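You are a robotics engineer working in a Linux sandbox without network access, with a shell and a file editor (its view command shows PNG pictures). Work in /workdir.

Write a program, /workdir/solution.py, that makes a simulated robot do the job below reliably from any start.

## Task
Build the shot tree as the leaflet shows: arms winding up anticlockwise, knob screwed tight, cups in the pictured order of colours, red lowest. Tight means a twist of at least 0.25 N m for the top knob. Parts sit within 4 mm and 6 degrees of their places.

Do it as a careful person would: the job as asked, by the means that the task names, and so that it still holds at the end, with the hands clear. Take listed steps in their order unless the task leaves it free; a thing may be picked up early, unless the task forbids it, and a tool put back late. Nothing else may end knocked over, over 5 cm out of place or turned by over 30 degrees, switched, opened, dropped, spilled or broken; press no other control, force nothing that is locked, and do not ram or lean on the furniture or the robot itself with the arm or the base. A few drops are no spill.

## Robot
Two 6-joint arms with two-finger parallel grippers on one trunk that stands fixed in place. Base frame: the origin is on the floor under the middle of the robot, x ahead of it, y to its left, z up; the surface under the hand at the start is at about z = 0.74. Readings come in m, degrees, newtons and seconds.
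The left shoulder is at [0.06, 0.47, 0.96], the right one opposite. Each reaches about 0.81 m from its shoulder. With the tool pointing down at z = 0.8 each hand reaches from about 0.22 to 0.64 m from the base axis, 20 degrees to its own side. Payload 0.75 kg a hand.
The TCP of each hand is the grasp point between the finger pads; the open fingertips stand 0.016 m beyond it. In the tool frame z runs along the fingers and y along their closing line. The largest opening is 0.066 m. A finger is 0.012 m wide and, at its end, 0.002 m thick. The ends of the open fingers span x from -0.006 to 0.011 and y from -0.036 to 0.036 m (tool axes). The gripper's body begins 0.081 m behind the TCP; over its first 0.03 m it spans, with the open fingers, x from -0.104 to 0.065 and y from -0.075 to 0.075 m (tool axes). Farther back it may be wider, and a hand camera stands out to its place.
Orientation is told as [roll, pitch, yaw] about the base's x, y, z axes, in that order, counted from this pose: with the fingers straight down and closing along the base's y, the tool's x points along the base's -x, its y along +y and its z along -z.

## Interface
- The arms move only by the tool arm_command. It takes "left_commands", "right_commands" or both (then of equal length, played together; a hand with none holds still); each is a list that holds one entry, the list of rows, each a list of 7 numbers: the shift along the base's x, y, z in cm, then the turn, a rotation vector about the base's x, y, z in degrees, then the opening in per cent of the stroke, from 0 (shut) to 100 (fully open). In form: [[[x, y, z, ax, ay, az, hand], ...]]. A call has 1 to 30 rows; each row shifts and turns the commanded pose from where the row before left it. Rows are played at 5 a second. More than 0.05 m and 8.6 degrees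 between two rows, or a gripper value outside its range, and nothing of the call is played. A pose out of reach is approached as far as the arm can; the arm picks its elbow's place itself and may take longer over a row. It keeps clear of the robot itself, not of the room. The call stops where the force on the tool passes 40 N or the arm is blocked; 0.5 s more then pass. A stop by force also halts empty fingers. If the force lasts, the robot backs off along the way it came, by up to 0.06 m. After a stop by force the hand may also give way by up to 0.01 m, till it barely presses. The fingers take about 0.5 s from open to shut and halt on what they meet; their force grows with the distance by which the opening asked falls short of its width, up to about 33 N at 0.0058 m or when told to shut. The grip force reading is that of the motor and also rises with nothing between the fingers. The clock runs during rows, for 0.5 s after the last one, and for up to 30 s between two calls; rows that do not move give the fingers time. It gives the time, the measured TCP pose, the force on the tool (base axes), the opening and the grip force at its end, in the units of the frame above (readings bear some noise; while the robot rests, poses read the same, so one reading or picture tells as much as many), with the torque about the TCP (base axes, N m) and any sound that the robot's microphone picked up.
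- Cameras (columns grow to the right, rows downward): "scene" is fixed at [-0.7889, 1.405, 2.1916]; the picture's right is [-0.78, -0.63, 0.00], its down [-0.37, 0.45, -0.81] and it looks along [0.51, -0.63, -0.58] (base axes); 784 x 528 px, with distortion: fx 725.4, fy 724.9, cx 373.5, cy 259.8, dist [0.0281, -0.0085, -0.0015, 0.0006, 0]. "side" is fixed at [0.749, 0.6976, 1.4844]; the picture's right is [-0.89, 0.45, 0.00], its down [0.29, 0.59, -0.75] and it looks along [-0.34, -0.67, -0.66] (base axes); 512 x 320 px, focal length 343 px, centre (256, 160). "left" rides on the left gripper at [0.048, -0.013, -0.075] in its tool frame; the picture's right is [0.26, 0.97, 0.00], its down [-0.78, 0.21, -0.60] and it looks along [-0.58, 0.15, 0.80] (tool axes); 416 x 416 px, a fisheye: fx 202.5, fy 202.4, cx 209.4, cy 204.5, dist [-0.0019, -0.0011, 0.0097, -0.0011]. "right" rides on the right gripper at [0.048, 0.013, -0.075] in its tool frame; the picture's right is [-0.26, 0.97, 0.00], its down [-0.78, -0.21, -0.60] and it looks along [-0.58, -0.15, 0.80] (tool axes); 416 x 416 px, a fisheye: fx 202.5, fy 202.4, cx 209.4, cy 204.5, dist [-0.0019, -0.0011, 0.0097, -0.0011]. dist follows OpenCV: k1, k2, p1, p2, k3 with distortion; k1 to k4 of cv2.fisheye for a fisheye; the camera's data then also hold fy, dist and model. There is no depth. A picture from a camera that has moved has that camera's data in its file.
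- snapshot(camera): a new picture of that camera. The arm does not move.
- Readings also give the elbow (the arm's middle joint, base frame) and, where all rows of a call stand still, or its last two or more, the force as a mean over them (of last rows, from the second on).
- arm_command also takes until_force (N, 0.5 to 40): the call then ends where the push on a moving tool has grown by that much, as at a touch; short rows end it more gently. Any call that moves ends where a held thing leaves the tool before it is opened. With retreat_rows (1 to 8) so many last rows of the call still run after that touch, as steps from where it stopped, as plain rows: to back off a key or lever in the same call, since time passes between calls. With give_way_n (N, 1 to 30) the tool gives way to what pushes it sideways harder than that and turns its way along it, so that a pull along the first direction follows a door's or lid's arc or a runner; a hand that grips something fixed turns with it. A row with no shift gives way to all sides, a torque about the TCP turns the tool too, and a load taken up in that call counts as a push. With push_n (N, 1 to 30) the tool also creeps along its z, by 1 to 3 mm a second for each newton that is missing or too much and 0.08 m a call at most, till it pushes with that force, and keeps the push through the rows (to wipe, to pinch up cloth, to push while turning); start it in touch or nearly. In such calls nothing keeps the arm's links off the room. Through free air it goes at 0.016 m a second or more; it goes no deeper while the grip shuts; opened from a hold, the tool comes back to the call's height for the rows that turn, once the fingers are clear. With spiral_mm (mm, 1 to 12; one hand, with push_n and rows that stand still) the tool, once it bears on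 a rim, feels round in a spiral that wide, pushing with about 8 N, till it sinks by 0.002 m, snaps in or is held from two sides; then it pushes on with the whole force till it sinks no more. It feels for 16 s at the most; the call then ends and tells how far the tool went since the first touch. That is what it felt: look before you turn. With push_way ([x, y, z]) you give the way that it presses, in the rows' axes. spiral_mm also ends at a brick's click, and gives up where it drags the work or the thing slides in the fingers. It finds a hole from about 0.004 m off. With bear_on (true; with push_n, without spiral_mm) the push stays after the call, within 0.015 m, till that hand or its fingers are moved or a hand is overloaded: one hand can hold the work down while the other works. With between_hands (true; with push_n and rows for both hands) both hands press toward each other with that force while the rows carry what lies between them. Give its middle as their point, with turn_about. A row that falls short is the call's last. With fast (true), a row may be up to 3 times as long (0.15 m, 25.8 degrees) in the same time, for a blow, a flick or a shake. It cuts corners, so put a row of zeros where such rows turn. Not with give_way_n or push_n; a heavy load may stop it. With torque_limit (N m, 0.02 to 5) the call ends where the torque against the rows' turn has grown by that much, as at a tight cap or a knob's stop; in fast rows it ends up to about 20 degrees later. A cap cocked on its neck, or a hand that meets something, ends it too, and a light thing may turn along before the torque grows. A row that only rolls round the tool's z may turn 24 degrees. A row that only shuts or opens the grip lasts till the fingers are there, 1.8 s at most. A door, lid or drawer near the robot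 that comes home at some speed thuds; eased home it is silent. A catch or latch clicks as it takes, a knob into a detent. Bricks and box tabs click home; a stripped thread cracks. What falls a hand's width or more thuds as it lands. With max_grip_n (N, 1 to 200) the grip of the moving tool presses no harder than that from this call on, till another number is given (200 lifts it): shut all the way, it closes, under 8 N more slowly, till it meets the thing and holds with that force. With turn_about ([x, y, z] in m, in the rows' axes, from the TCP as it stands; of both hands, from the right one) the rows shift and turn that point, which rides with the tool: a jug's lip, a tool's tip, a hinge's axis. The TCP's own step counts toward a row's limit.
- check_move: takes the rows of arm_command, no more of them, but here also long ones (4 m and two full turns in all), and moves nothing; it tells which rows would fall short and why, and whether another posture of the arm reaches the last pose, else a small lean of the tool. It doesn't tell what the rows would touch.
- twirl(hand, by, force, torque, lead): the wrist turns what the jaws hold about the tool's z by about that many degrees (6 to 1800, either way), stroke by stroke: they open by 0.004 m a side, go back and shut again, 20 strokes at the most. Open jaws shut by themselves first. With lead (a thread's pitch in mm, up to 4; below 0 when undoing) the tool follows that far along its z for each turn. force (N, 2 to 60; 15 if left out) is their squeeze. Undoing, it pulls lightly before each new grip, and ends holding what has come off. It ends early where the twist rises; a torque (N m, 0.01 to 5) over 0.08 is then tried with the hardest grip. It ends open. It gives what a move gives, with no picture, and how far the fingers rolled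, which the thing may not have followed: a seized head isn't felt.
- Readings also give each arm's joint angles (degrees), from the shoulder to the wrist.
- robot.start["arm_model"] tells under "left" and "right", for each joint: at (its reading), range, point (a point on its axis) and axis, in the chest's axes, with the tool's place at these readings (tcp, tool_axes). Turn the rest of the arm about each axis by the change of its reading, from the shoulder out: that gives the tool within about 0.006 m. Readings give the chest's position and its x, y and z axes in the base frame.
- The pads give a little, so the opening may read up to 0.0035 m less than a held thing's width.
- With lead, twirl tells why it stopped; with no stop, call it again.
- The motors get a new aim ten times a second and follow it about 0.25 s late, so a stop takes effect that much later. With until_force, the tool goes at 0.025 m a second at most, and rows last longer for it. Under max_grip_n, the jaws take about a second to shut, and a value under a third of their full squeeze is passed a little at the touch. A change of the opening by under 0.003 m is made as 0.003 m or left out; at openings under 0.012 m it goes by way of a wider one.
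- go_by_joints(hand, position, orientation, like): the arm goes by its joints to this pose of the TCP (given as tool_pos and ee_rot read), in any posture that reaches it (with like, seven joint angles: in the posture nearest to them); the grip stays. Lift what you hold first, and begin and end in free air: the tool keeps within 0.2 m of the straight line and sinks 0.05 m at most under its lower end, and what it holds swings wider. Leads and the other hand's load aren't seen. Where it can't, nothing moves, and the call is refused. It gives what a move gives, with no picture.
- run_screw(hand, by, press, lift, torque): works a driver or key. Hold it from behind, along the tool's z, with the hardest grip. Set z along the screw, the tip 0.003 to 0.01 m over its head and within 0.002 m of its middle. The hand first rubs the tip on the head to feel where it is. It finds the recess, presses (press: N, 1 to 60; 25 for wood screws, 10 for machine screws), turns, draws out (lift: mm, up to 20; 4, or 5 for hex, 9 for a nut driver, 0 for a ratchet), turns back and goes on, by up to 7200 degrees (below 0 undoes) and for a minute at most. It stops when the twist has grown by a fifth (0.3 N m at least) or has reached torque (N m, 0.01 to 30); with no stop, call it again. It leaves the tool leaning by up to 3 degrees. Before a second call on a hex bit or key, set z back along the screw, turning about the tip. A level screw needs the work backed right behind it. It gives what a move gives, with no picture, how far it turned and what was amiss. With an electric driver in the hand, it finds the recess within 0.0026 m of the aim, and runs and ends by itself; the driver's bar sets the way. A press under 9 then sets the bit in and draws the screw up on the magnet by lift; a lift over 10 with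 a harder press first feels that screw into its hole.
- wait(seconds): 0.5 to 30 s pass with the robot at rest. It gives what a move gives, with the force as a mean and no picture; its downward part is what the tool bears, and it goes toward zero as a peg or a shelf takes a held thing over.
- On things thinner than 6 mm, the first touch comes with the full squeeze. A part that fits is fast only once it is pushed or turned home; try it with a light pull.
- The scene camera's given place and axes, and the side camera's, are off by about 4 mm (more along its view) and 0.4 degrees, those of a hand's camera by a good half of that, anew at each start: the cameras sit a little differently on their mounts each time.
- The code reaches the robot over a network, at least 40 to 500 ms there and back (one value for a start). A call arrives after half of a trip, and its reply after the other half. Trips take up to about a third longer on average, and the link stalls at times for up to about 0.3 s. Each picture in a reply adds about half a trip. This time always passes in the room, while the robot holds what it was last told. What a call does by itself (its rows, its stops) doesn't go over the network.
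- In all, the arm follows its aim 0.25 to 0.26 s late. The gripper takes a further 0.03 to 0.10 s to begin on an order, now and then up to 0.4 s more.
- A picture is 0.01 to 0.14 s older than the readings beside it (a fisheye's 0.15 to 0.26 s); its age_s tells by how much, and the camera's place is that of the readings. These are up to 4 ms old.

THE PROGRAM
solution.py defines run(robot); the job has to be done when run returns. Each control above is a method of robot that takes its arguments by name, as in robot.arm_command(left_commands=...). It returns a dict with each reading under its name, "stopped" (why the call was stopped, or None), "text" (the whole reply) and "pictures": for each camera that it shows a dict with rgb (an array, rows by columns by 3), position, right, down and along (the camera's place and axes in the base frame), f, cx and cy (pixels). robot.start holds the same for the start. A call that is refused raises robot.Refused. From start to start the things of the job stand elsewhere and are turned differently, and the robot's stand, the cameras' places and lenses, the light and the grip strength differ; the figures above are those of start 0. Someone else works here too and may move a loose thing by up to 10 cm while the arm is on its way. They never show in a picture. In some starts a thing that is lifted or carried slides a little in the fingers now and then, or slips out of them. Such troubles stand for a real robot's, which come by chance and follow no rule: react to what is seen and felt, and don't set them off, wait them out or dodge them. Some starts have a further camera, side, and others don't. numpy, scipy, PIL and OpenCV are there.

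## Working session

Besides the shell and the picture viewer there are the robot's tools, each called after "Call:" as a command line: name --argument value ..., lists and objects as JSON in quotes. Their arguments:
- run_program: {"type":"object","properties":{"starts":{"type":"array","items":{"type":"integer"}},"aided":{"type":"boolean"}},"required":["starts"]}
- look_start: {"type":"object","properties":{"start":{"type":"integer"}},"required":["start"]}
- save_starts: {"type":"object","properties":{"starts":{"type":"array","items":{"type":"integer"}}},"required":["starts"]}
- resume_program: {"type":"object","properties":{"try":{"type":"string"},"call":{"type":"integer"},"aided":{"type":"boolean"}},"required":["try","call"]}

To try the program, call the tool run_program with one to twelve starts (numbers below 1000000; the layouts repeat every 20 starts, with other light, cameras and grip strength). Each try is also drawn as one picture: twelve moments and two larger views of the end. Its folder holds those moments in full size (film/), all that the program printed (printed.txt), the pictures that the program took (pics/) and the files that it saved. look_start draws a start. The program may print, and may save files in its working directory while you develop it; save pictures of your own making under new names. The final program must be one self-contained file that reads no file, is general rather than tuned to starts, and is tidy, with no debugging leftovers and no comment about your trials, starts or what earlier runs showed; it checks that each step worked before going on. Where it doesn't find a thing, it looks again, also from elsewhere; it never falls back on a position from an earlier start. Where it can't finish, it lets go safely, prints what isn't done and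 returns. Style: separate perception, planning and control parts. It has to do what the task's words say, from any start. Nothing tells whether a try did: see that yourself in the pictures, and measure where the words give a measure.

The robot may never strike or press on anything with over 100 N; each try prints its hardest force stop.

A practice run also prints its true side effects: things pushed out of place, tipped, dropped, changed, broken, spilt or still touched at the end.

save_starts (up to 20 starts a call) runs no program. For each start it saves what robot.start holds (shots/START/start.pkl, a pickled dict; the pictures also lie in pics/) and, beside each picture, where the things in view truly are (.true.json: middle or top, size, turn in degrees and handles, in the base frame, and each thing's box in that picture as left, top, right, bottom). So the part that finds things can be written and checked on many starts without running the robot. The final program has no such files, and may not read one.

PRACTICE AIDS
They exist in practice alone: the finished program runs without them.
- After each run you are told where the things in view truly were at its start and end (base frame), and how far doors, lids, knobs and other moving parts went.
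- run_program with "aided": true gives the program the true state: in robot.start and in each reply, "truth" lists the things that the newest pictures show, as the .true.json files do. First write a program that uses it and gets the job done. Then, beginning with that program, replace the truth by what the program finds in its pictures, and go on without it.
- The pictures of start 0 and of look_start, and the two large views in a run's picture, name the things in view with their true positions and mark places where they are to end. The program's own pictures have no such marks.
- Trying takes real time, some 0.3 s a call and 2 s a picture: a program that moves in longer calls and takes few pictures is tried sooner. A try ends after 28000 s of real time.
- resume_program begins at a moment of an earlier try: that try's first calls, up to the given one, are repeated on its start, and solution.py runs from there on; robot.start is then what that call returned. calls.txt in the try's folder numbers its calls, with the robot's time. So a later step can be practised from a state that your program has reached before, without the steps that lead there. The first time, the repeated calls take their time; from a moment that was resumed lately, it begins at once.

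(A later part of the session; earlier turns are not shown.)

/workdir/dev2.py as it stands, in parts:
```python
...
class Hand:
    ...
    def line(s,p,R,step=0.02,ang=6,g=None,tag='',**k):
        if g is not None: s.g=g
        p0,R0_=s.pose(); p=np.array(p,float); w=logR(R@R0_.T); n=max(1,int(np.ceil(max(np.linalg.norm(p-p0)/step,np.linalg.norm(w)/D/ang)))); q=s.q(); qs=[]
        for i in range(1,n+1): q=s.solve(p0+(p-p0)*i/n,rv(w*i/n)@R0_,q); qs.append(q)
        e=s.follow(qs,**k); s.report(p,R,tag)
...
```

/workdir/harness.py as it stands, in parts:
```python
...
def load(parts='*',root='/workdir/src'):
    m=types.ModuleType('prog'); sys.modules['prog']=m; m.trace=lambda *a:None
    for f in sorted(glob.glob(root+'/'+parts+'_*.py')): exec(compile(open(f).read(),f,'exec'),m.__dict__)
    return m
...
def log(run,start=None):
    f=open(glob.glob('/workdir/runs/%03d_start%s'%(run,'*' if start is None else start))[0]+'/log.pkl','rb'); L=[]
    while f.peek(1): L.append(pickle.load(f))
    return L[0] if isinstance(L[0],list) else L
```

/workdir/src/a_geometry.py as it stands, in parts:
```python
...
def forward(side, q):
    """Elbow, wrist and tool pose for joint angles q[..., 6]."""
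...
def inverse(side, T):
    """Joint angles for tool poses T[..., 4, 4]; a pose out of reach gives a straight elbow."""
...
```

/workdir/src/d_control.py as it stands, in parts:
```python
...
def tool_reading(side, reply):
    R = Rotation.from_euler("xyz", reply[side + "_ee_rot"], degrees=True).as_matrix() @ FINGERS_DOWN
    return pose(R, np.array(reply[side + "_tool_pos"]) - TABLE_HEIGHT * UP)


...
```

```bash
cd /workdir; sed -n 330,660p src/b_perception.py; cat harness.py devlog.py dev_main.py sub.py
```

```text
    def camera(self, side, q=None):
        return self.tool(side, q) @ self.mounts[side] @ from_twist(self.calibration[side][MOUNT])

    def readings(self, side, T):
        """Joint readings at which the tool truly has the poses T."""
        terms = self.calibration[side]
        q = inverse(side, invert(from_twist(terms[STAND])) @ T @ invert(from_twist(terms[SLACK]))) - terms[OFFSETS]
        return q - terms[FLEX] * gravity_levers(side, q)

    def pose(self, body):
        if body.holder is None:
            return body.local
        return (self.tool(body.holder) if body.holder in SIDES else self.pose(body.holder)) @ body.local

    def placed(self, without=()):
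        return [(body.shape, self.pose(body)) for body in self.bodies if body not in without]

    def drums(self, without=()):
        return Drums(self.placed(without))

    def loose(self):
        """The parts that lie on the table."""
        return [body for body in self.bodies if body.holder is None and body.shape is not TREE]

    def add(self, shape, colour):
        self.bodies.append(Body(shape, colour, len(self.bodies)))
        return self.bodies[-1]

    def put(self, body, local, doubt, holder=None):
        """Starts a part's estimate afresh."""
        body.holder, body.local, body.lost = holder, local, False
        self.doubt[body.slot] = self.doubt[:, body.slot] = 0
        self.loosen(body, doubt)

    def loosen(self, body, doubt):
        self.doubt[body.slot, body.slot] += doubt

    def move(self, side, q):
        """The arm has come to new joint readings: what is known of its slack fades with the way gone."""
        way = np.abs(q - self.posture[side]).max()
        kept, slot = np.exp(-way / (70 * DEG)) * (0.98 if way > 0.05 * DEG else 1), self.slot(side, SLACK)
        self.posture[side] = q
        self.calibration[side][SLACK] *= kept
        self.doubt[slot] *= kept
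        self.doubt[:, slot] *= kept
        self.doubt[slot, slot] += (1 - kept ** 2) * CALIBRATION_DOUBT[SLACK]

    def tool_change(self, side):
        """How the tool's pose, as a twist in the base frame, depends on the filter's state."""
        J, q = np.zeros((6, len(self.doubt))), self.posture[side]
        tools = forward(side, self.true_joints(side, q) + 1e-6 * np.eye(7, 6))[2]
        D = tools[:6] @ invert(tools[6])
        by_joint = np.c_[D[:, :3, 3], D[:, 2, 1], D[:, 0, 2], D[:, 1, 0]].T / 1e-6
        J[:, self.slot(side, OFFSETS)], J[:, self.slot(side, FLEX)] = by_joint, by_joint * gravity_levers(side, q)
        J[:, self.slot(side, STAND)], J[:, self.slot(side, SLACK)] = np.eye(6), adjoint(tools[6])
        return J

    def body_change(self, body):
        if body.holder is None:
            J = np.zeros((6, len(self.doubt)))
        else:
            J = self.tool_change(body.holder) if body.holder in SIDES else self.body_change(body.holder)
        J[:, body.slot] += adjoint(self.pose(body))
        return J

    def correct(self, J, fit, noise):
        """Takes in a fit of the twist J @ state, which is itself off by a covariance noise."""
        spill = self.doubt @ J.T
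        gain = spill @ np.linalg.inv(np.eye(6) + fit.information @ (J @ spill + noise))
        step = gain @ fit.evidence
        self.doubt -= gain @ fit.information @ spill.T
        self.doubt = (self.doubt + self.doubt.T) / 2
        for side in SIDES:
            self.calibration[side] += step[self.slot(side, 0).start:][:30].reshape(5, 6)
        for body in self.bodies:
            body.local = body.local @ from_twist(step[body.slot])

    def visible_edges(self, view, body):
        """The edges of a part that a view should show, and their share of its outline."""
        camera, T = view.camera, self.pose(body)
        eye = (invert(T) @ camera)[:3, 3]
        distance = np.linalg.norm(eye - body.shape.centre)
        edges = edges_of(body.shape, eye, 3 / view.focal[0])
        points = moved(T, edges.points)
        shown = sample(view.clear, view.project(moved(invert(camera), points))) > 0.99
        shown[shown] = ~self.drums([body]).hide(points[shown], camera[:3, 3], 0.005 * distance)
        return Edges(*(field[shown] for field in edges)), shown[edges.outer].mean()

    def measure(self, view, body, edges, extra=0.0):
        """Fits a part whose pose is in doubt by an extra covariance; gives the arguments for correct."""
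        camera, T = view.camera, self.pose(body)
        J = self.body_change(body) - self.tool_change(view.side)
        J[:, self.slot(view.side, MOUNT)] -= adjoint(camera)
        J = adjoint(invert(T)) @ J
        noise = spread(0.1 + 0.7 * np.linalg.norm(T[:3, 3] - camera[:3, 3]), 0.05 if body.shape is TREE else 0.2)
        doubt = J @ self.doubt @ J.T + noise + extra
        if body.shape is not ARM and edges.outer.all():
            noise[5, 5] = 1.0  # a round outline tells nothing of the turn
        return J, fit_pose(view, invert(camera) @ T, edges, view.likeness(body.colour), doubt), noise

    def observe(self, view):
        """Corrects the map by a view. Gives the parts that are plainly not where the map has them."""
        self.move(view.side, view.q)
        view.camera = self.camera(view.side)
        eye = view.camera[:3, 3]
        missing = []
        for body in sorted(self.bodies, key=lambda b: self.observing_order(b, eye)):
            body.seen = False
            if body.lost or body.sliding or np.linalg.norm(self.pose(body)[:3, 3] - eye) > 0.65:
                continue
            edges, share = self.visible_edges(view, body)
            if edges.outer.sum() < 12 or share < 0.15:
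                continue
            J, fit, noise = self.measure(view, body, edges)
            if (fit.quality < 0.6 or fit.surprise > 30) and share > 0.4:
                extra = self.shove(body)
                retry = self.measure(view, body, edges, extra)[1]
                if retry.quality > 0.6 and (retry.quality > fit.quality + 0.15 or fit.surprise > 30):
                    self.loosen(body, extra)
                    fit = retry
            trace("fit", view, body, edges, share, fit)
            if fit.quality > 0.45 and fit.surprise < 40:
                self.correct(J, fit, noise)
                body.seen, view.camera = True, self.camera(view.side)
            elif share > 0.5 and self.filled(view, body) < 0.5:
                missing.append(body)
        return missing

    def observing_order(self, body, eye):
        """Parts whose places are sure come first, as they pin down the camera for the others."""
        unsure = np.sqrt(np.trace(self.doubt[body.slot, body.slot][:3, :3]))
        return 50 * unsure + abs(np.linalg.norm(self.pose(body)[:3, 3] - eye) - 0.25)

    def shove(self, body):
        """Covariance of how a part may have been pushed or may have slid unnoticed."""
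        if body.holder in SIDES:
            return spread(4, 6)
        if body.holder is not None:
            return spread(0, (0, 0, 3)) if body.shape is ARM else spread(2, (3, 3, 0))
        return spread((6, 6, 0.1), (0.1, 0.1, 5)) if tilt_of(body.local) < 0.1 else spread(5, 5)

    def filled(self, view, body):
        """How far the picture has a part's colour where the map has the part."""
        camera, points = view.camera, moved(self.pose(body), balls_of(body.shape)[:, :3])
        pixels = view.project(moved(invert(camera), points))
        shown = (sample(view.clear, pixels) > 0.99) & ~self.drums([body]).hide(points, camera[:3, 3], 0.002)
        return sample(view.likeness(body.colour), pixels)[shown].mean() if shown.any() else 1.0


# ======================================================================================================
# Perception: finding the parts
# ======================================================================================================

GRID_STEP = 0.003
GRID = np.stack(np.meshgrid(*(np.arange(*span, GRID_STEP) for span in WORK_AREA.T), indexing="ij"), 2)
PLAIN_COLOURS = ["red", "green", "teal", "blue", "purple", "pink"]
ON_TABLE = spread((4, 4, 0.1), (0.1, 0.1, 4))


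def cup_blob(view, colour):
    """Pixel and rough place of the patch that looks most like the cup of that colour, or None."""
    _, labels, stats, middles = cv2.connectedComponentsWithStats((view.likeness(colour) > 0.5).astype(np.uint8))
    eye = view.read[:3, 3]
    places = on_level(eye, view.rays(middles) @ view.read[:3, :3].T, CUP.centre[2])
    areas = stats[:, 4] * (np.linalg.norm(places - eye, axis=1) / view.focal[0]) ** 2
    shown = np.bincount(labels.ravel(), view.clear.ravel()) / stats[:, 4]
    good = (areas > 0.001) & (areas < 0.006) & (shown > 0.9) & in_work_area(places, 0.08)
    good &= stats[:, 4] > 0.5 * stats[:, 2] * stats[:, 3]
    k = np.argmax(good * stats[:, 4])
    return (middles[k], places[k]) if good.any() else None


def calibrate_roughly(world, views):
    """Finds the joint offsets that make all views agree on where the plainly coloured cups stand."""
    blobs = [(n, c, *blob) for n, view in enumerate(views) for c, colour in enumerate(PLAIN_COLOURS)
             if (blob := cup_blob(view, colour))]
    guess = np.array([np.median([place[:2] for _, k, _, place in blobs if k == c] or [(0.5, 0)], 0)
                      for c in range(len(PLAIN_COLOURS))])

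    def misses(x, tolerance):
        for side, offsets in zip(SIDES, x[:12].reshape(2, 6)):
            world.calibration[side][OFFSETS] = 3 * DEG * offsets
        to_camera = [invert(world.camera(view.side, view.q)) for view in views]
        cups = np.c_[guess + 0.1 * x[12:].reshape(-1, 2), np.full(len(guess), CUP.centre[2])]
        off = np.array([views[n].project(moved(to_camera[n], cups[[c]]))[0] - pixel for n, c, pixel, _ in blobs])
        return np.r_[x, (off / 3 / np.sqrt(1 + (off ** 2).sum(1, keepdims=True) / tolerance ** 2)).ravel()]

    if len(blobs) < 12:
        raise Trouble("too few cups in sight")
    x = np.zeros(12 + guess.size)
    for tolerance in (60, 20, 8):
        result = least_squares(misses, x, args=(tolerance,), xtol=1e-3, ftol=1e-3)
        x = result.x
    trace("rough", len(blobs), np.percentile(np.abs(3 * misses(x, 1000)[len(x):]), (50, 90, 100)))
    misses(x, 8)
    for view in views:
        view.camera = world.camera(view.side, view.q)
    slots = np.r_[tuple(world.slot(side, OFFSETS) for side in SIDES)]
    world.doubt[np.ix_(slots, slots)] = 2 * (3 * DEG) ** 2 * np.linalg.inv(result.jac.T @ result.jac)[:12, :12]


def overhead(world, views, colour, height):
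    """A map of how much a level shows a colour in the views, leaving out what known parts cover."""
    points = np.dstack([GRID, np.full(GRID.shape[:2], height)])
    total, weight = np.zeros((2,) + GRID.shape[:2], np.float32)
    for view in views:
        camera = view.camera
        free = view.clear.copy()
        for body in world.bodies:
            if not body.lost:
                for piece in itertools.chain(*body.shape.layers):
                    view.paint(free, moved(invert(camera) @ world.pose(body), piece), 0)
        pixels = view.project(moved(invert(camera), points))
        steep = ramp(unit(camera[:3, 3] - points)[..., 2], 0.3, 0.8)
        seen = steep * sample(cv2.erode(free, np.ones((3, 3), np.uint8)), pixels)
        total += seen * sample(view.likeness(colour), pixels)
        weight += seen
    return total / (weight + 0.03 * len(views))


def stencil(shape, T):
    """A filter that answers to the part's outline from above in a pose T."""
    half = int((np.abs(moved(T, np.vstack(shape.layers[0]))[:, :2]).max() + 0.016) / GRID_STEP)
    inside = np.zeros((2 * half + 1,) * 2, np.uint8)
    for piece, value in [(piece, 1) for piece in shape.layers[0]] + [(mouth, 0) for mouth in shape.hole]:
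        cells = 16 * (moved(T, piece)[:, 1::-1] / GRID_STEP + half)
        cv2.fillConvexPoly(inside, cv2.convexHull(cells.astype(np.int32)), value, shift=4)
    gap = cv2.distanceTransform(1 - inside, cv2.DIST_L2, 3)
    around = (gap > 1.5) & (gap < 5)
    return (inside / inside.sum() - around / around.sum()).astype(np.float32)


def likely_poses(world, views, body, rest, count=1, near=None):
    """The best few (score, pose) for a part that lies on the table as it does in the pose rest."""
    shape = body.shape
    centre = moved(rest, shape.centre[None])[0]
    evidence = overhead(world, views, body.colour, centre[2])
    is_round = shape is not ARM and abs(rest[2, 2]) > 0.99
    turned = [flat_pose(0, 0, yaw) @ flat_pose(*-centre[:2]) @ rest for yaw in np.arange(1 if is_round else 60) * 6 * DEG]
    scores = np.array([cv2.filter2D(evidence, -1, stencil(shape, T), borderType=cv2.BORDER_REPLICATE) for T in turned])
    best, which = scores.max(0), scores.argmax(0)
    if near is not None:
        best -= 0.3 * ramp(np.linalg.norm(GRID - near[:2], axis=2), 0.12, 0.4)
    found = []
    for _ in range(count):
        cell = np.unravel_index(best.argmax(), best.shape)
        found.append((best[cell], flat_pose(*GRID[cell]) @ turned[which[cell]]))
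        best[np.linalg.norm(GRID - GRID[cell], axis=2) < 0.045] = -1
    return found


def post_yaw(world, views, tree):
    """The turn of the tree, up to a facet, at which the post's creases lie on the sharpest edges."""
    yaws = np.arange(-22.5, 22.5, 1.0) * DEG
    scores = np.zeros(len(yaws))
    for view in views:
        for k, yaw in enumerate(yaws):
            T = invert(view.camera) @ flat_pose(*tree.local[:2, 3], yaw)
            edges = edges_of(TREE, invert(T)[:3, 3], 1 / view.focal[0])
            if not edges.outer.all():
                pixels, normals, _ = project_edges(view, T, edges)
                products = np.c_[normals[:, 0] ** 2, normals.prod(1), normals[:, 1] ** 2]
                slope = np.sqrt(np.maximum((sample(view.slopes, pixels) * products).sum(1), 0))
                weight = sample(view.clear, pixels) * (edges.points[:, 2] > 0.14)
                scores[k] += (weight * np.minimum(slope, 0.05)).sum() / (weight.sum() + 100)
    trace("yaw", scores)
    return yaws[scores.argmax()]


def find_parts(world, views):
    """Puts the tree, the cups, the arms and the knob on the map; those it does not find count as lost."""
    for shape, colour, count in ([(TREE, "dark", 1)] + [(CUP, colour, 1) for colour in PLAIN_COLOURS]
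                                 + [(ARM, "gold", 8), (CUP, "orange", 1), (CUP, "yellow", 1), (KNOB, "dark", 1)]):
        bodies = [world.add(shape, colour) for _ in range(count)]
        for body in bodies:
            body.lost = True
        for body, (score, T) in zip(bodies, likely_poses(world, views, bodies[0], np.eye(4), count)):
            trace("found", body.name, score, T)
            if score > 0.25:
                world.put(body, T, ON_TABLE)


def resting_poses(shape):
    """The ways in which a part can lie on the table, upright first."""
    turns = {"arm": [rot(1, 184 * DEG), rot(0, 90 * DEG) @ rot(2, 3 * DEG), rot(0, -90 * DEG) @ rot(2, -3 * DEG)],
             "cup": [rot(1, 84.4 * DEG), rot(1, np.pi)], "knob": [rot(1, 110 * DEG)], "tree": []}
    corners = np.vstack(shape.layers[0])
    return [pose(R, -(corners @ R[2]).min() * UP) for R in [np.eye(3)] + turns[shape.name]]


def refit(world, views, body, T, doubt, holder=None):
    """Tries a pose for a part on some views. Gives the mean quality of the fits and the fitted pose."""
    qualities, body.holder, body.local = [], holder, T
    for view in views:
        edges, share = world.visible_edges(view, body)
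        if share > 0.25 and edges.outer.sum() >= 12:
            fit = fit_pose(view, invert(view.camera) @ world.pose(body), edges, view.likeness(body.colour), doubt)
            qualities.append(fit.quality * (fit.surprise < 40))
            body.local = body.local @ from_twist(fit.twist)
            doubt = np.linalg.inv(np.linalg.inv(doubt) + fit.information) + spread(1, 1)
    return np.mean(qualities or 0), body.local


def find_again(world, views, body):
    """Looks for a lost part in some views, in any way that it can lie. Tells whether it is found."""
    holder, local, last, tries = body.holder, body.local, world.pose(body), []
    quality, T = refit(world, views, body, local, world.shove(body) + spread(1, 1), holder)
    if quality > 0.75:
        world.put(body, T, world.shove(body) + spread(0.3, 0.3), holder)
        return True
    for k, rest in enumerate(resting_poses(body.shape)):
        for score, T in likely_poses(world, views, body, rest, 2, last[:3, 3]):
            if score > 0.2:
                level = adjoint(pose(T[:3, :3].T))
                doubt = level @ spread((7, 7, 1), (1.5, 1.5, 9)) @ level.T
                quality, T = refit(world, views, body, T, doubt)
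                tries.append((quality + 0.3 * score + 0.1 * (k == 0), quality, k, T))
    _, quality, k, T = max(tries, key=lambda t: t[0], default=(0, 0, 0, None))
    trace("again", body.name, [(t[:3], t[3][:3, 3]) for t in tries])
    if quality < 0.65:
        body.holder, body.local = holder, local
        return False
    if k == 0 and T[2, 3] < 0.003 and tilt_of(T) < 3 * DEG:
        world.put(body, flat_pose(*T[:2, 3], yaw_of(T)), ON_TABLE)
    else:
        world.put(body, T, spread(3, 4))
    return True
import pickle,sys,glob,time,traceback,types,cv2,numpy as np
np.set_printoptions(precision=2,suppress=True,linewidth=200)
def load(parts='*',root='/workdir/src'):
    m=types.ModuleType('prog'); sys.modules['prog']=m; m.trace=lambda *a:None
    for f in sorted(glob.glob(root+'/'+parts+'_*.py')): exec(compile(open(f).read(),f,'exec'),m.__dict__)
    return m
def slim(r):
    r=dict(r); r.pop('arm_model',None)
    r['pictures']={c:dict(p,rgb=cv2.imencode('.png',p['rgb'])[1]) for c,p in (r.get('pictures') or {}).items()}
    return r
def fat(r):
    r=dict(r); r['pictures']={c:dict(p,rgb=cv2.imdecode(p['rgb'],1)) for c,p in r['pictures'].items()}
    return r
class Recorder:
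    def __init__(s,robot):
        s.robot=robot; s.start=robot.start; s.Refused=robot.Refused; s.log=[]; s.file=open('log.pkl','wb'); s.keep('start',{},robot.start)
    def keep(s,name,k,r): s.log.append(0); pickle.dump((name,k,slim(r)),s.file); s.file.flush(); s.time=r.get('time_s',getattr(s,'__dict__').get('time'))
    def __getattr__(s,name):
        def call(**k):
            r=getattr(s.robot,name)(**k); s.keep(name,k,r); return r
        return call
def main(robot,f):
    rec=Recorder(robot); out=sys.stdout; sys.stdout=open('out.txt','w',buffering=1); t=time.time(); c=time.process_time()
    try: f(rec)
    except Exception: traceback.print_exc(file=sys.stdout); print(traceback.format_exc()[-600:],file=out)
    finally:
        sys.stdout.close(); sys.stdout=out; print(''.join(l for l in open('out.txt') if l.startswith(('Setback','Stopping','Not done','The shot','While')))[-900:],end='')
        print('calls',len(rec.log),'real',round(time.time()-t),'cpu',round(time.process_time()-c))
def log(run,start=None):
    f=open(glob.glob('/workdir/runs/%03d_start%s'%(run,'*' if start is None else start))[0]+'/log.pkl','rb'); L=[]
    while f.peek(1): L.append(pickle.load(f))
    return L[0] if isinstance(L[0],list) else L
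import numpy as np,pickle,cv2,os
def attach(P,job,rec=None,draw=True):
    D=P.DEG; fits=[]; W=job.world; os.makedirs('ov',exist_ok=True)
    def n(): return len(rec.log)-1 if rec else 0
    def trace(kind,*a):
        if kind=='fit':
            v,b,e,share,f=a; T=P.invert(v.camera)@W.pose(b)@P.from_twist(f.twist); fits.append((b,share,f,v.project(P.moved(T,e.points)),v))
        elif kind=='look':
            v=a[0]; F=[f for f in fits if f[4] is v]; fits.clear()
            print('   look c%d'%n(),' '.join('%s%s:%.2f/%.2f/%d'%(b.name[:3],'*' if b.holder in P.SIDES else '',s,f.quality,f.surprise) for b,s,f,_,_ in F if b.holder in P.SIDES or b.shape is P.TREE or f.quality<0.6 or f.surprise>15),'n',len(F),*['LOST '+b.name for b in W.bodies if b.lost])
            if draw:
                im=cv2.resize(np.clip(v.tone[:,:,::-1]*185,0,255).astype(np.uint8),None,fx=2,fy=2,interpolation=cv2.INTER_CUBIC)
                for b,s,f,px,_ in F:
                    for p in px: cv2.circle(im,(int(round(p[0]*2+.5)),int(round(p[1]*2+.5))),1,(0,255,0) if b.seen else (0,0,255),-1)
                cv2.imwrite('ov/%04d.jpg'%n(),im,[1,88])
        elif kind=='travel': print('   travel c%d'%n(),a[0][0],a[1]/D)
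        elif kind=='path':
            T=W.tool(a[0]); L=job.hands.limbs[a[0]]; print('   path c%d'%n(),a[0][0],'at',T[:3,3]*1000,'err',(T[:3,3]-a[1][:3,3])*1000,P.to_twist(P.pose(T[:3,:3]@a[1][:3,:3].T))[3:]/D,'F',L.force,'T',L.torque,'w %.1f'%(L.width*1000))
        elif kind=='align': print('   align',a[0]/[1e-3,1e-3,D])
        elif kind=='found': a[1]<0.45 and print('weak',a[0],a[1])
        elif kind=='yaw': print('yaw',((a[0]-a[0].min())[::2]*1000).round().astype(int))
        elif kind=='step':
            o=[]
            for x in a:
                if getattr(x,'dtype',None)==P.Grasp: T=x['tool']; x='tilt %d %s az %d%s cost %.1f'%(round(np.arccos(-T[2,2])/D),'top' if T[2,0]>0 else 'below',round(np.arctan2(T[1,2],T[0,2])/D),' dish' if T[0,3]>0.05 else '',x['cost'])
                o.append(round(float(x),4) if isinstance(x,float) else x)
            print('c%d'%n(),*o)
        else: print('  ',kind,*a)
    P.trace=trace
import os; os.environ['OMP_NUM_THREADS']=os.environ['OPENBLAS_NUM_THREADS']='1'
import sys; sys.path.insert(0,'/workdir')
import harness, devlog, cv2
cv2.setNumThreads(1)
P=harness.load()
def job(robot):
    P.trace=lambda kind,j:devlog.attach(P,j,robot)
    P.run(robot)
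def run(robot): harness.main(robot,job)
A,B,C,Dd,E,F=['/workdir/src/'+n+'.py' for n in ('a_geometry','b_perception','c_planning','d_control','e_handling','f_job')]
def sub(f,a,b):
    s=open(f).read(); assert s.count(a)==1,(f,a,s.count(a)); open(f,'w').write(s.replace(a,b))
def cut(f,a,b,new):
    "replace from the start of a up to (not including) b"
    s=open(f).read(); assert s.count(a)==1,(f,a,s.count(a)); i=s.index(a); j=s.index(b,i+1) if b else len(s); open(f,'w').write(s[:i]+new+s[j:])
```

```bash
cd /workdir; python3 -c "
import harness
L=harness.log(27,101)
for i in (216,217,218,219):
    print(i,L[i][0],L[i][2].get('stopped'))
    print(L[i][2]['text'][:1500]); print()
"; ls runs/027_start101; ls runs/027_start101/film; ls shots | head -50
```

```text
216 arm_command None
time_s: 427.8
left_tool_pos: [0.2925, 0.4699, 1.1064]
left_ee_rot: [-0.1, -9.9, 0.2]
left_ft_force: [1.0, -0.5, 0.0]
left_ft_torque: [0.01, 0.01, -0.01]
left_grip_width: 0.0524
left_gripper_force: 0.1
left_joint angles: [0.0, -29.7, 0.0, 109.6, 0.0, 90.3, 0.2]
left_elbow: [-0.037, 0.4701, 1.2501]
right_tool_pos: [0.636, -0.1011, 0.8097]
right_ee_rot: [2.9, -47.2, 61.5]
right_ft_force: [2.6, 0.7, -1.3]
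right_ft_torque: [-0.01, 0.02, 0.03]
right_grip_width: 0.0454
right_gripper_force: 21.2
right_joint angles: [24.6, 59.7, 0.0, 52.7, 49.1, 39.5, -69.6]
right_elbow: [0.323, -0.3499, 1.0602]
right joints allow a turn about the tool's z of: [240.0, -100.0]
chest position: [-0.0001, 0.0001, 0.9601]
chest axes: [[1.0, 0.0, 0.0], [0.0, 1.0, 0.0], [0.0, 0.0, 1.0]]

217 snapshot None
taken

218 arm_command stopped in row 22 (right hand): the arm was blocked; the commanded pose is now the measured one
time_s: 433.1
left_tool_pos: [0.2924, 0.47, 1.1064]
left_ee_rot: [-0.1, -10.0, 0.2]
left_ft_force: [2.0, 0.4, 2.4]
left_ft_torque: [-0.02, 0.1, 0.02]
left_grip_width: 0.0524
left_gripper_force: 0.1
left_joint angles: [0.0, -29.8, 0.0, 109.6, 0.0, 90.2, 0.2]
left_elbow: [-0.037, 0.4701, 1.2501]
right_tool_pos: [0.4835, -0.5317, 0.8722]
right_ee_rot: [-7.3, -47.3, 52.3]
right_ft_force: [-2.6, 1.4, -1.3]
right_ft_torque: [0.02, 0.02, 0.07]
right_grip_width: 0.0454
right_gripper_force: 20.6
right_joint angles: [-27.1, 18.1, 0.0, 119.1, 68.9, 47.9, -127.7]
right_elbow: [0.193, -0.538, 1.227]
right joints allow a turn about the tool's z of: [300.0, -40.0]
the right forearm leant on something, up to 24 N
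chest position: [-0.0001, 0.0001, 0.9601]
chest axes: [[1.0, -0.0001, 0.0], [0.0001, 1.0, 0.0], [0.0, 0.0, 1.0]]
stops so far: 1
stopped in row 22 (right hand): the arm was blocked; the commanded pose is now the measured one

219 arm_command None
time_s: 434.9
left_tool_pos: [0.2923, 0.47, 1.1062]
left_ee_rot: [-0.1, -10.0, 0.2]
left_ft_force: [1.1, 0.8, 1.4]
left_ft_torque: [0.03, 0.13, 0.0]
left_grip_width: 0.0524
left_gripper_force: 0.1
left_joint angles: [0.0, -29.8, 0.0, 109.7, 0.0, 90.2, 0.2]
left_elbow: [-0.037, 0.4701, 1.2501]
right_tool_pos: [0.4887, -0.5293, 0.9152]
right_ee_rot: [-8.1, -47.7, 52.9]
right_ft_force: [1.4, 0.3, -1.7]
right_ft_torque: [-0.02, 0.04, 0.06]
right_grip_width: 0.0454
right_gripper_force: 21.0
right_joint angles: [-26.6, 12.8, 0.0, 116.8, 63.8, 50.6, -119.2]
right_elbow: [0.1711, -0.5258, 1.239]
right joints allow a turn about the tool's z of: [290.0, -50.0]
the right forearm leant on something, up to 10 N
chest position: [-0.0001, 0.0001, 0.9601]
chest axes: [[1.0, 0.0, 0.0], [0.0, 1.0, -0.0001], [0.0, 0.0001, 1.0]]
stops so far: 1

calls.txt
film
film.png
log.pkl
out.txt
ov
pics
printed.txt
solution.py
00_0s.png
01_44s.png
02_93s.png
03_154s.png
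04_227s.png
05_322s.png
06_403s.png
07_559s.png
08_779s.png
09_966s.png
10_1129s.png
11_1317s.png
0
1
10
11
12
13
14
15
16
17
18
19
2
3
4
5
6
7
8
9
```

View /workdir/start0/pics/000_scene.png

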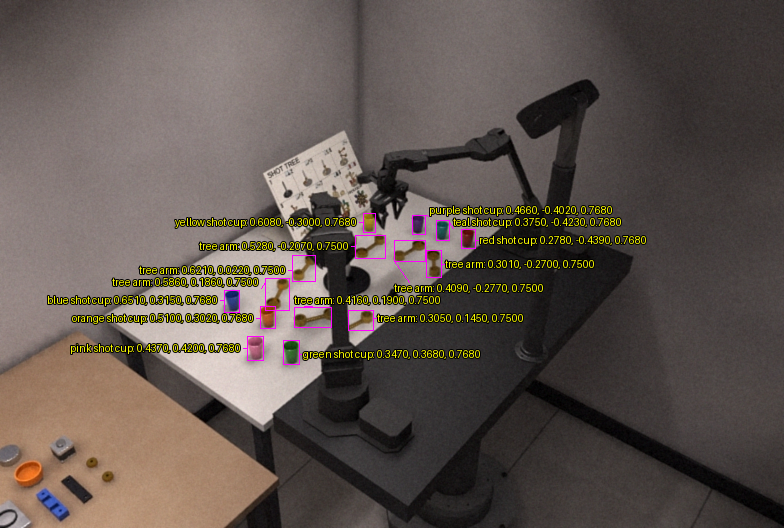

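```bash
cd /workdir; cat > w1.py <<'E'
import harness,numpy as np,cv2,pickle,glob
P=harness.load(); L=harness.log(27,101)
for i in (218,219):
    r=L[i][2]; q=P.inverse('right',P.tool_reading('right',r)); e,w,T=P.forward('right',q); print(q/P.DEG,e*1000,w*1000,T[:3,3]*1000)
ims=[]
for s in range(20):
    d=pickle.load(open('shots/%d/start.pkl'%s,'rb')); p=d['pictures']['scene']; im=p['rgb'][:,:,::-1]
    im=np.clip((im/255.)**0.7*255,0,255).astype(np.uint8)
    im=cv2.resize(im,(392,264),interpolation=cv2.INTER_AREA); cv2.putText(im,str(s),(5,20),0,0.7,(0,255,255),2); ims.append(im)
cv2.imwrite('v/a.png',np.vstack([np.hstack(ims[i:i+4]) for i in range(0,20,4)]))
E
python3 w1.py; grep -l "leant on" runs/*/log.pkl; for f in runs/02[3-7]*/log.pkl; do echo $f $(strings -n 8 $f | grep -c "leant on"); done
```

```text
[ -27.17   18.07  119.16   68.92   48.   -127.78] [ 193.14 -538.33  486.74] [ 374.4  -631.36  266.53] [ 483.5 -531.7  132.2]
[ -26.56   12.76  116.82   63.91   50.61 -119.15] [ 171.24 -525.6   499.43] [ 378.05 -628.96  308.26] [ 488.7 -529.3  175.2]
runs/027_start101/log.pkl
runs/023_start0/log.pkl 0
runs/023_start1/log.pkl 0
runs/023_start3/log.pkl 0
runs/023_start5/log.pkl 0
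runs/024_start0/log.pkl 0
runs/024_start3/log.pkl 0
runs/025_start3/log.pkl 0
runs/026_start24/log.pkl 0
runs/026_start26/log.pkl 0
runs/026_start27/log.pkl 0
runs/026_start28/log.pkl 0
runs/026_start29/log.pkl 0
runs/026_start30/log.pkl 0
runs/026_start31/log.pkl 0
runs/026_start32/log.pkl 0
runs/026_start33/log.pkl 0
runs/026_start34/log.pkl 0
runs/027_start101/log.pkl 0
runs/027_start102/log.pkl 0
runs/027_start103/log.pkl 0
runs/027_start105/log.pkl 0
runs/027_start109/log.pkl 0
runs/027_start111/log.pkl 0
runs/027_start115/log.pkl 0
runs/027_start117/log.pkl 0bash: strings: command not found
bash: strings: command not found
bash: strings: command not found
bash: strings: command not found
bash: strings: command not found
bash: strings: command not found
bash: strings: command not found
bash: strings: command not found
bash: strings: command not found
bash: strings: command not found
bash: strings: command not found
bash: strings: command not found
bash: strings: command not found
bash: strings: command not found
bash: strings: command not found
bash: strings: command not found
bash: strings: command not found
bash: strings: command not found
bash: strings: command not found
bash: strings: command not found
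bash: strings: command not found
bash: strings: command not found
bash: strings: command not found
bash: strings: command not found
bash: strings: command not found
```

View /workdir/v/a.png

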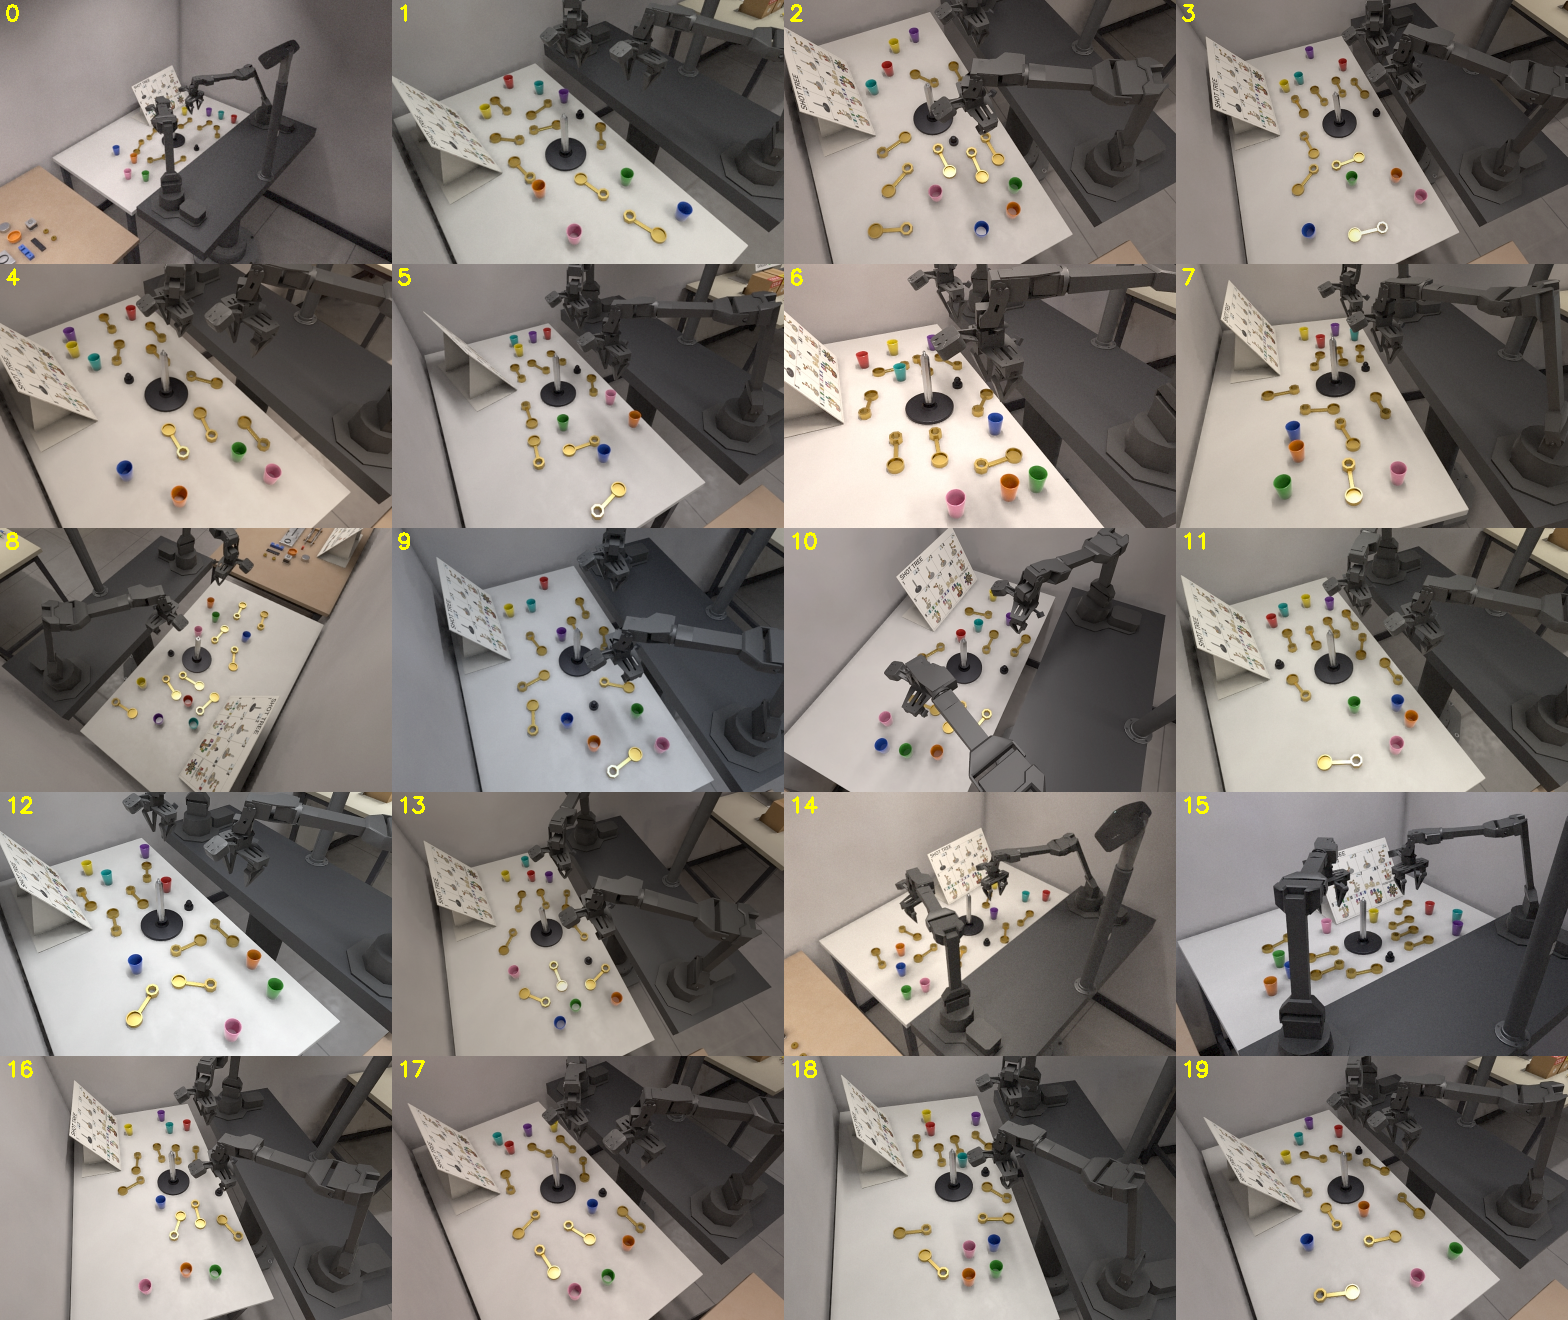

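```bash
cd /workdir; cat > w2.py <<'E'
import numpy as np,cv2,pickle,json,glob
ims=[]
for s in range(20):
    d=pickle.load(open('shots/%d/start.pkl'%s,'rb')); p=d['pictures']['scene']; im=p['rgb'][:,:,::-1]
    xs=np.arange(1.15,0.0,-0.005); ys=np.arange(0.85,-0.95,-0.005)
    X,Y=np.meshgrid(xs,ys,indexing='ij'); Pw=np.dstack([X,Y,np.full(X.shape,0.74)]).reshape(-1,3)
    R=np.array([p['right'],p['down'],p['along']]); C=(Pw-np.array(p['position']))@R.T
    K=np.array([[p['f'],0,p['cx']],[0,p.get('fy',p['f']),p['cy']],[0,0,1]])
    uv=cv2.projectPoints(C,np.zeros(3),np.zeros(3),K,np.array(p.get('dist',[0]*5),float))[0].reshape(X.shape+(2,)).astype(np.float32)
    o=cv2.remap(np.ascontiguousarray(im),uv,None,cv2.INTER_LINEAR)
    o=np.clip((o/255.)**0.8*255,0,255).astype(np.uint8)
    for y in (-0.5,-0.6,-0.7,-0.8,0.6,0.7): cv2.line(o,(int((0.85-y)/0.005),0),(int((0.85-y)/0.005),229),(0,0,255),1)
    for x in (0.2,0.8,0.9,1.0): cv2.line(o,(0,int((1.15-x)/0.005)),(359,int((1.15-x)/0.005)),(255,0,0),1)
    t=json.load(open(glob.glob('shots/%d/pics/*scene.true.json'%s)[0]))
    cv2.putText(o,str(s),(5,20),0,0.7,(0,255,255),2); ims.append(o)
cv2.imwrite('v/a.png',np.vstack([np.hstack(ims[i:i+4]) for i in range(0,20,4)]))
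print(json.dumps(t)[:600])
E
python3 w2.py; grep -h "tree \[" runs/02[67]*/out.txt | grep -v "knob at" | head -30; ls -d runs/02[67]*
```

```text
{"time_s": 0.0, "things": [{"name": "tree arm", "centre": [0.291, 0.208, 0.75], "size": [0.139, 0.046, 0.021], "yaw": 95.0, "tilt": 0, "foot_top_z": [0.74, 0.761], "box": [442, 272, 499, 327]}, {"name": "red shot cup", "centre": [0.309, -0.353, 0.768], "size": [0.045, 0.044, 0.056], "yaw": -102.0, "tilt": 0, "foot_top_z": [0.74, 0.796], "box": [316, 137, 334, 164]}, {"name": "tree arm", "centre": [0.282, -0.052, 0.75], "size": [0.139, 0.046, 0.021], "yaw": 113.0, "tilt": 0, "foot_top_z": [0.74, 0.761], "box": [374, 204, 428, 240]}, {"name": "orange shot cup", "centre": [0.468, 0.137, 0.768], "
c45 tree [416.63 -67.14] 89.7111
c41 tree [461.3  -16.17] 89.9014
c45 tree [ 474.04 -114.57] 134.6093
c41 tree [465.88  -9.54] 179.8716
c45 tree [417.75 -63.43] 89.6707
c41 tree [467.33  -6.77] 90.3524
c43 tree [ 517.83 -111.24] 135.6603
c45 tree [ 473.96 -114.  ] 134.9786
c45 tree [472.43  -5.93] 90.5726
c41 tree [466.1   -8.96] 90.5342
c41 tree [472.65 -11.23] 89.9499
c38 tree [476.15  -7.05] -112.5314
c41 tree [464.14  -5.12] 90.3693
c45 tree [467.48 -65.26] 179.2038
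c45 tree [419.29 -63.47] 89.7322
c43 tree [ 524.42 -114.78] 134.9763
c41 tree [468.42 -11.11] 179.3804
c41 tree [469.42 -15.29] 88.9747
runs/026_start24
runs/026_start26
runs/026_start27
runs/026_start28
runs/026_start29
runs/026_start30
runs/026_start31
runs/026_start32
runs/026_start33
runs/026_start34
runs/027_start101
runs/027_start102
runs/027_start103
runs/027_start105
runs/027_start109
runs/027_start111
runs/027_start115
runs/027_start117
```

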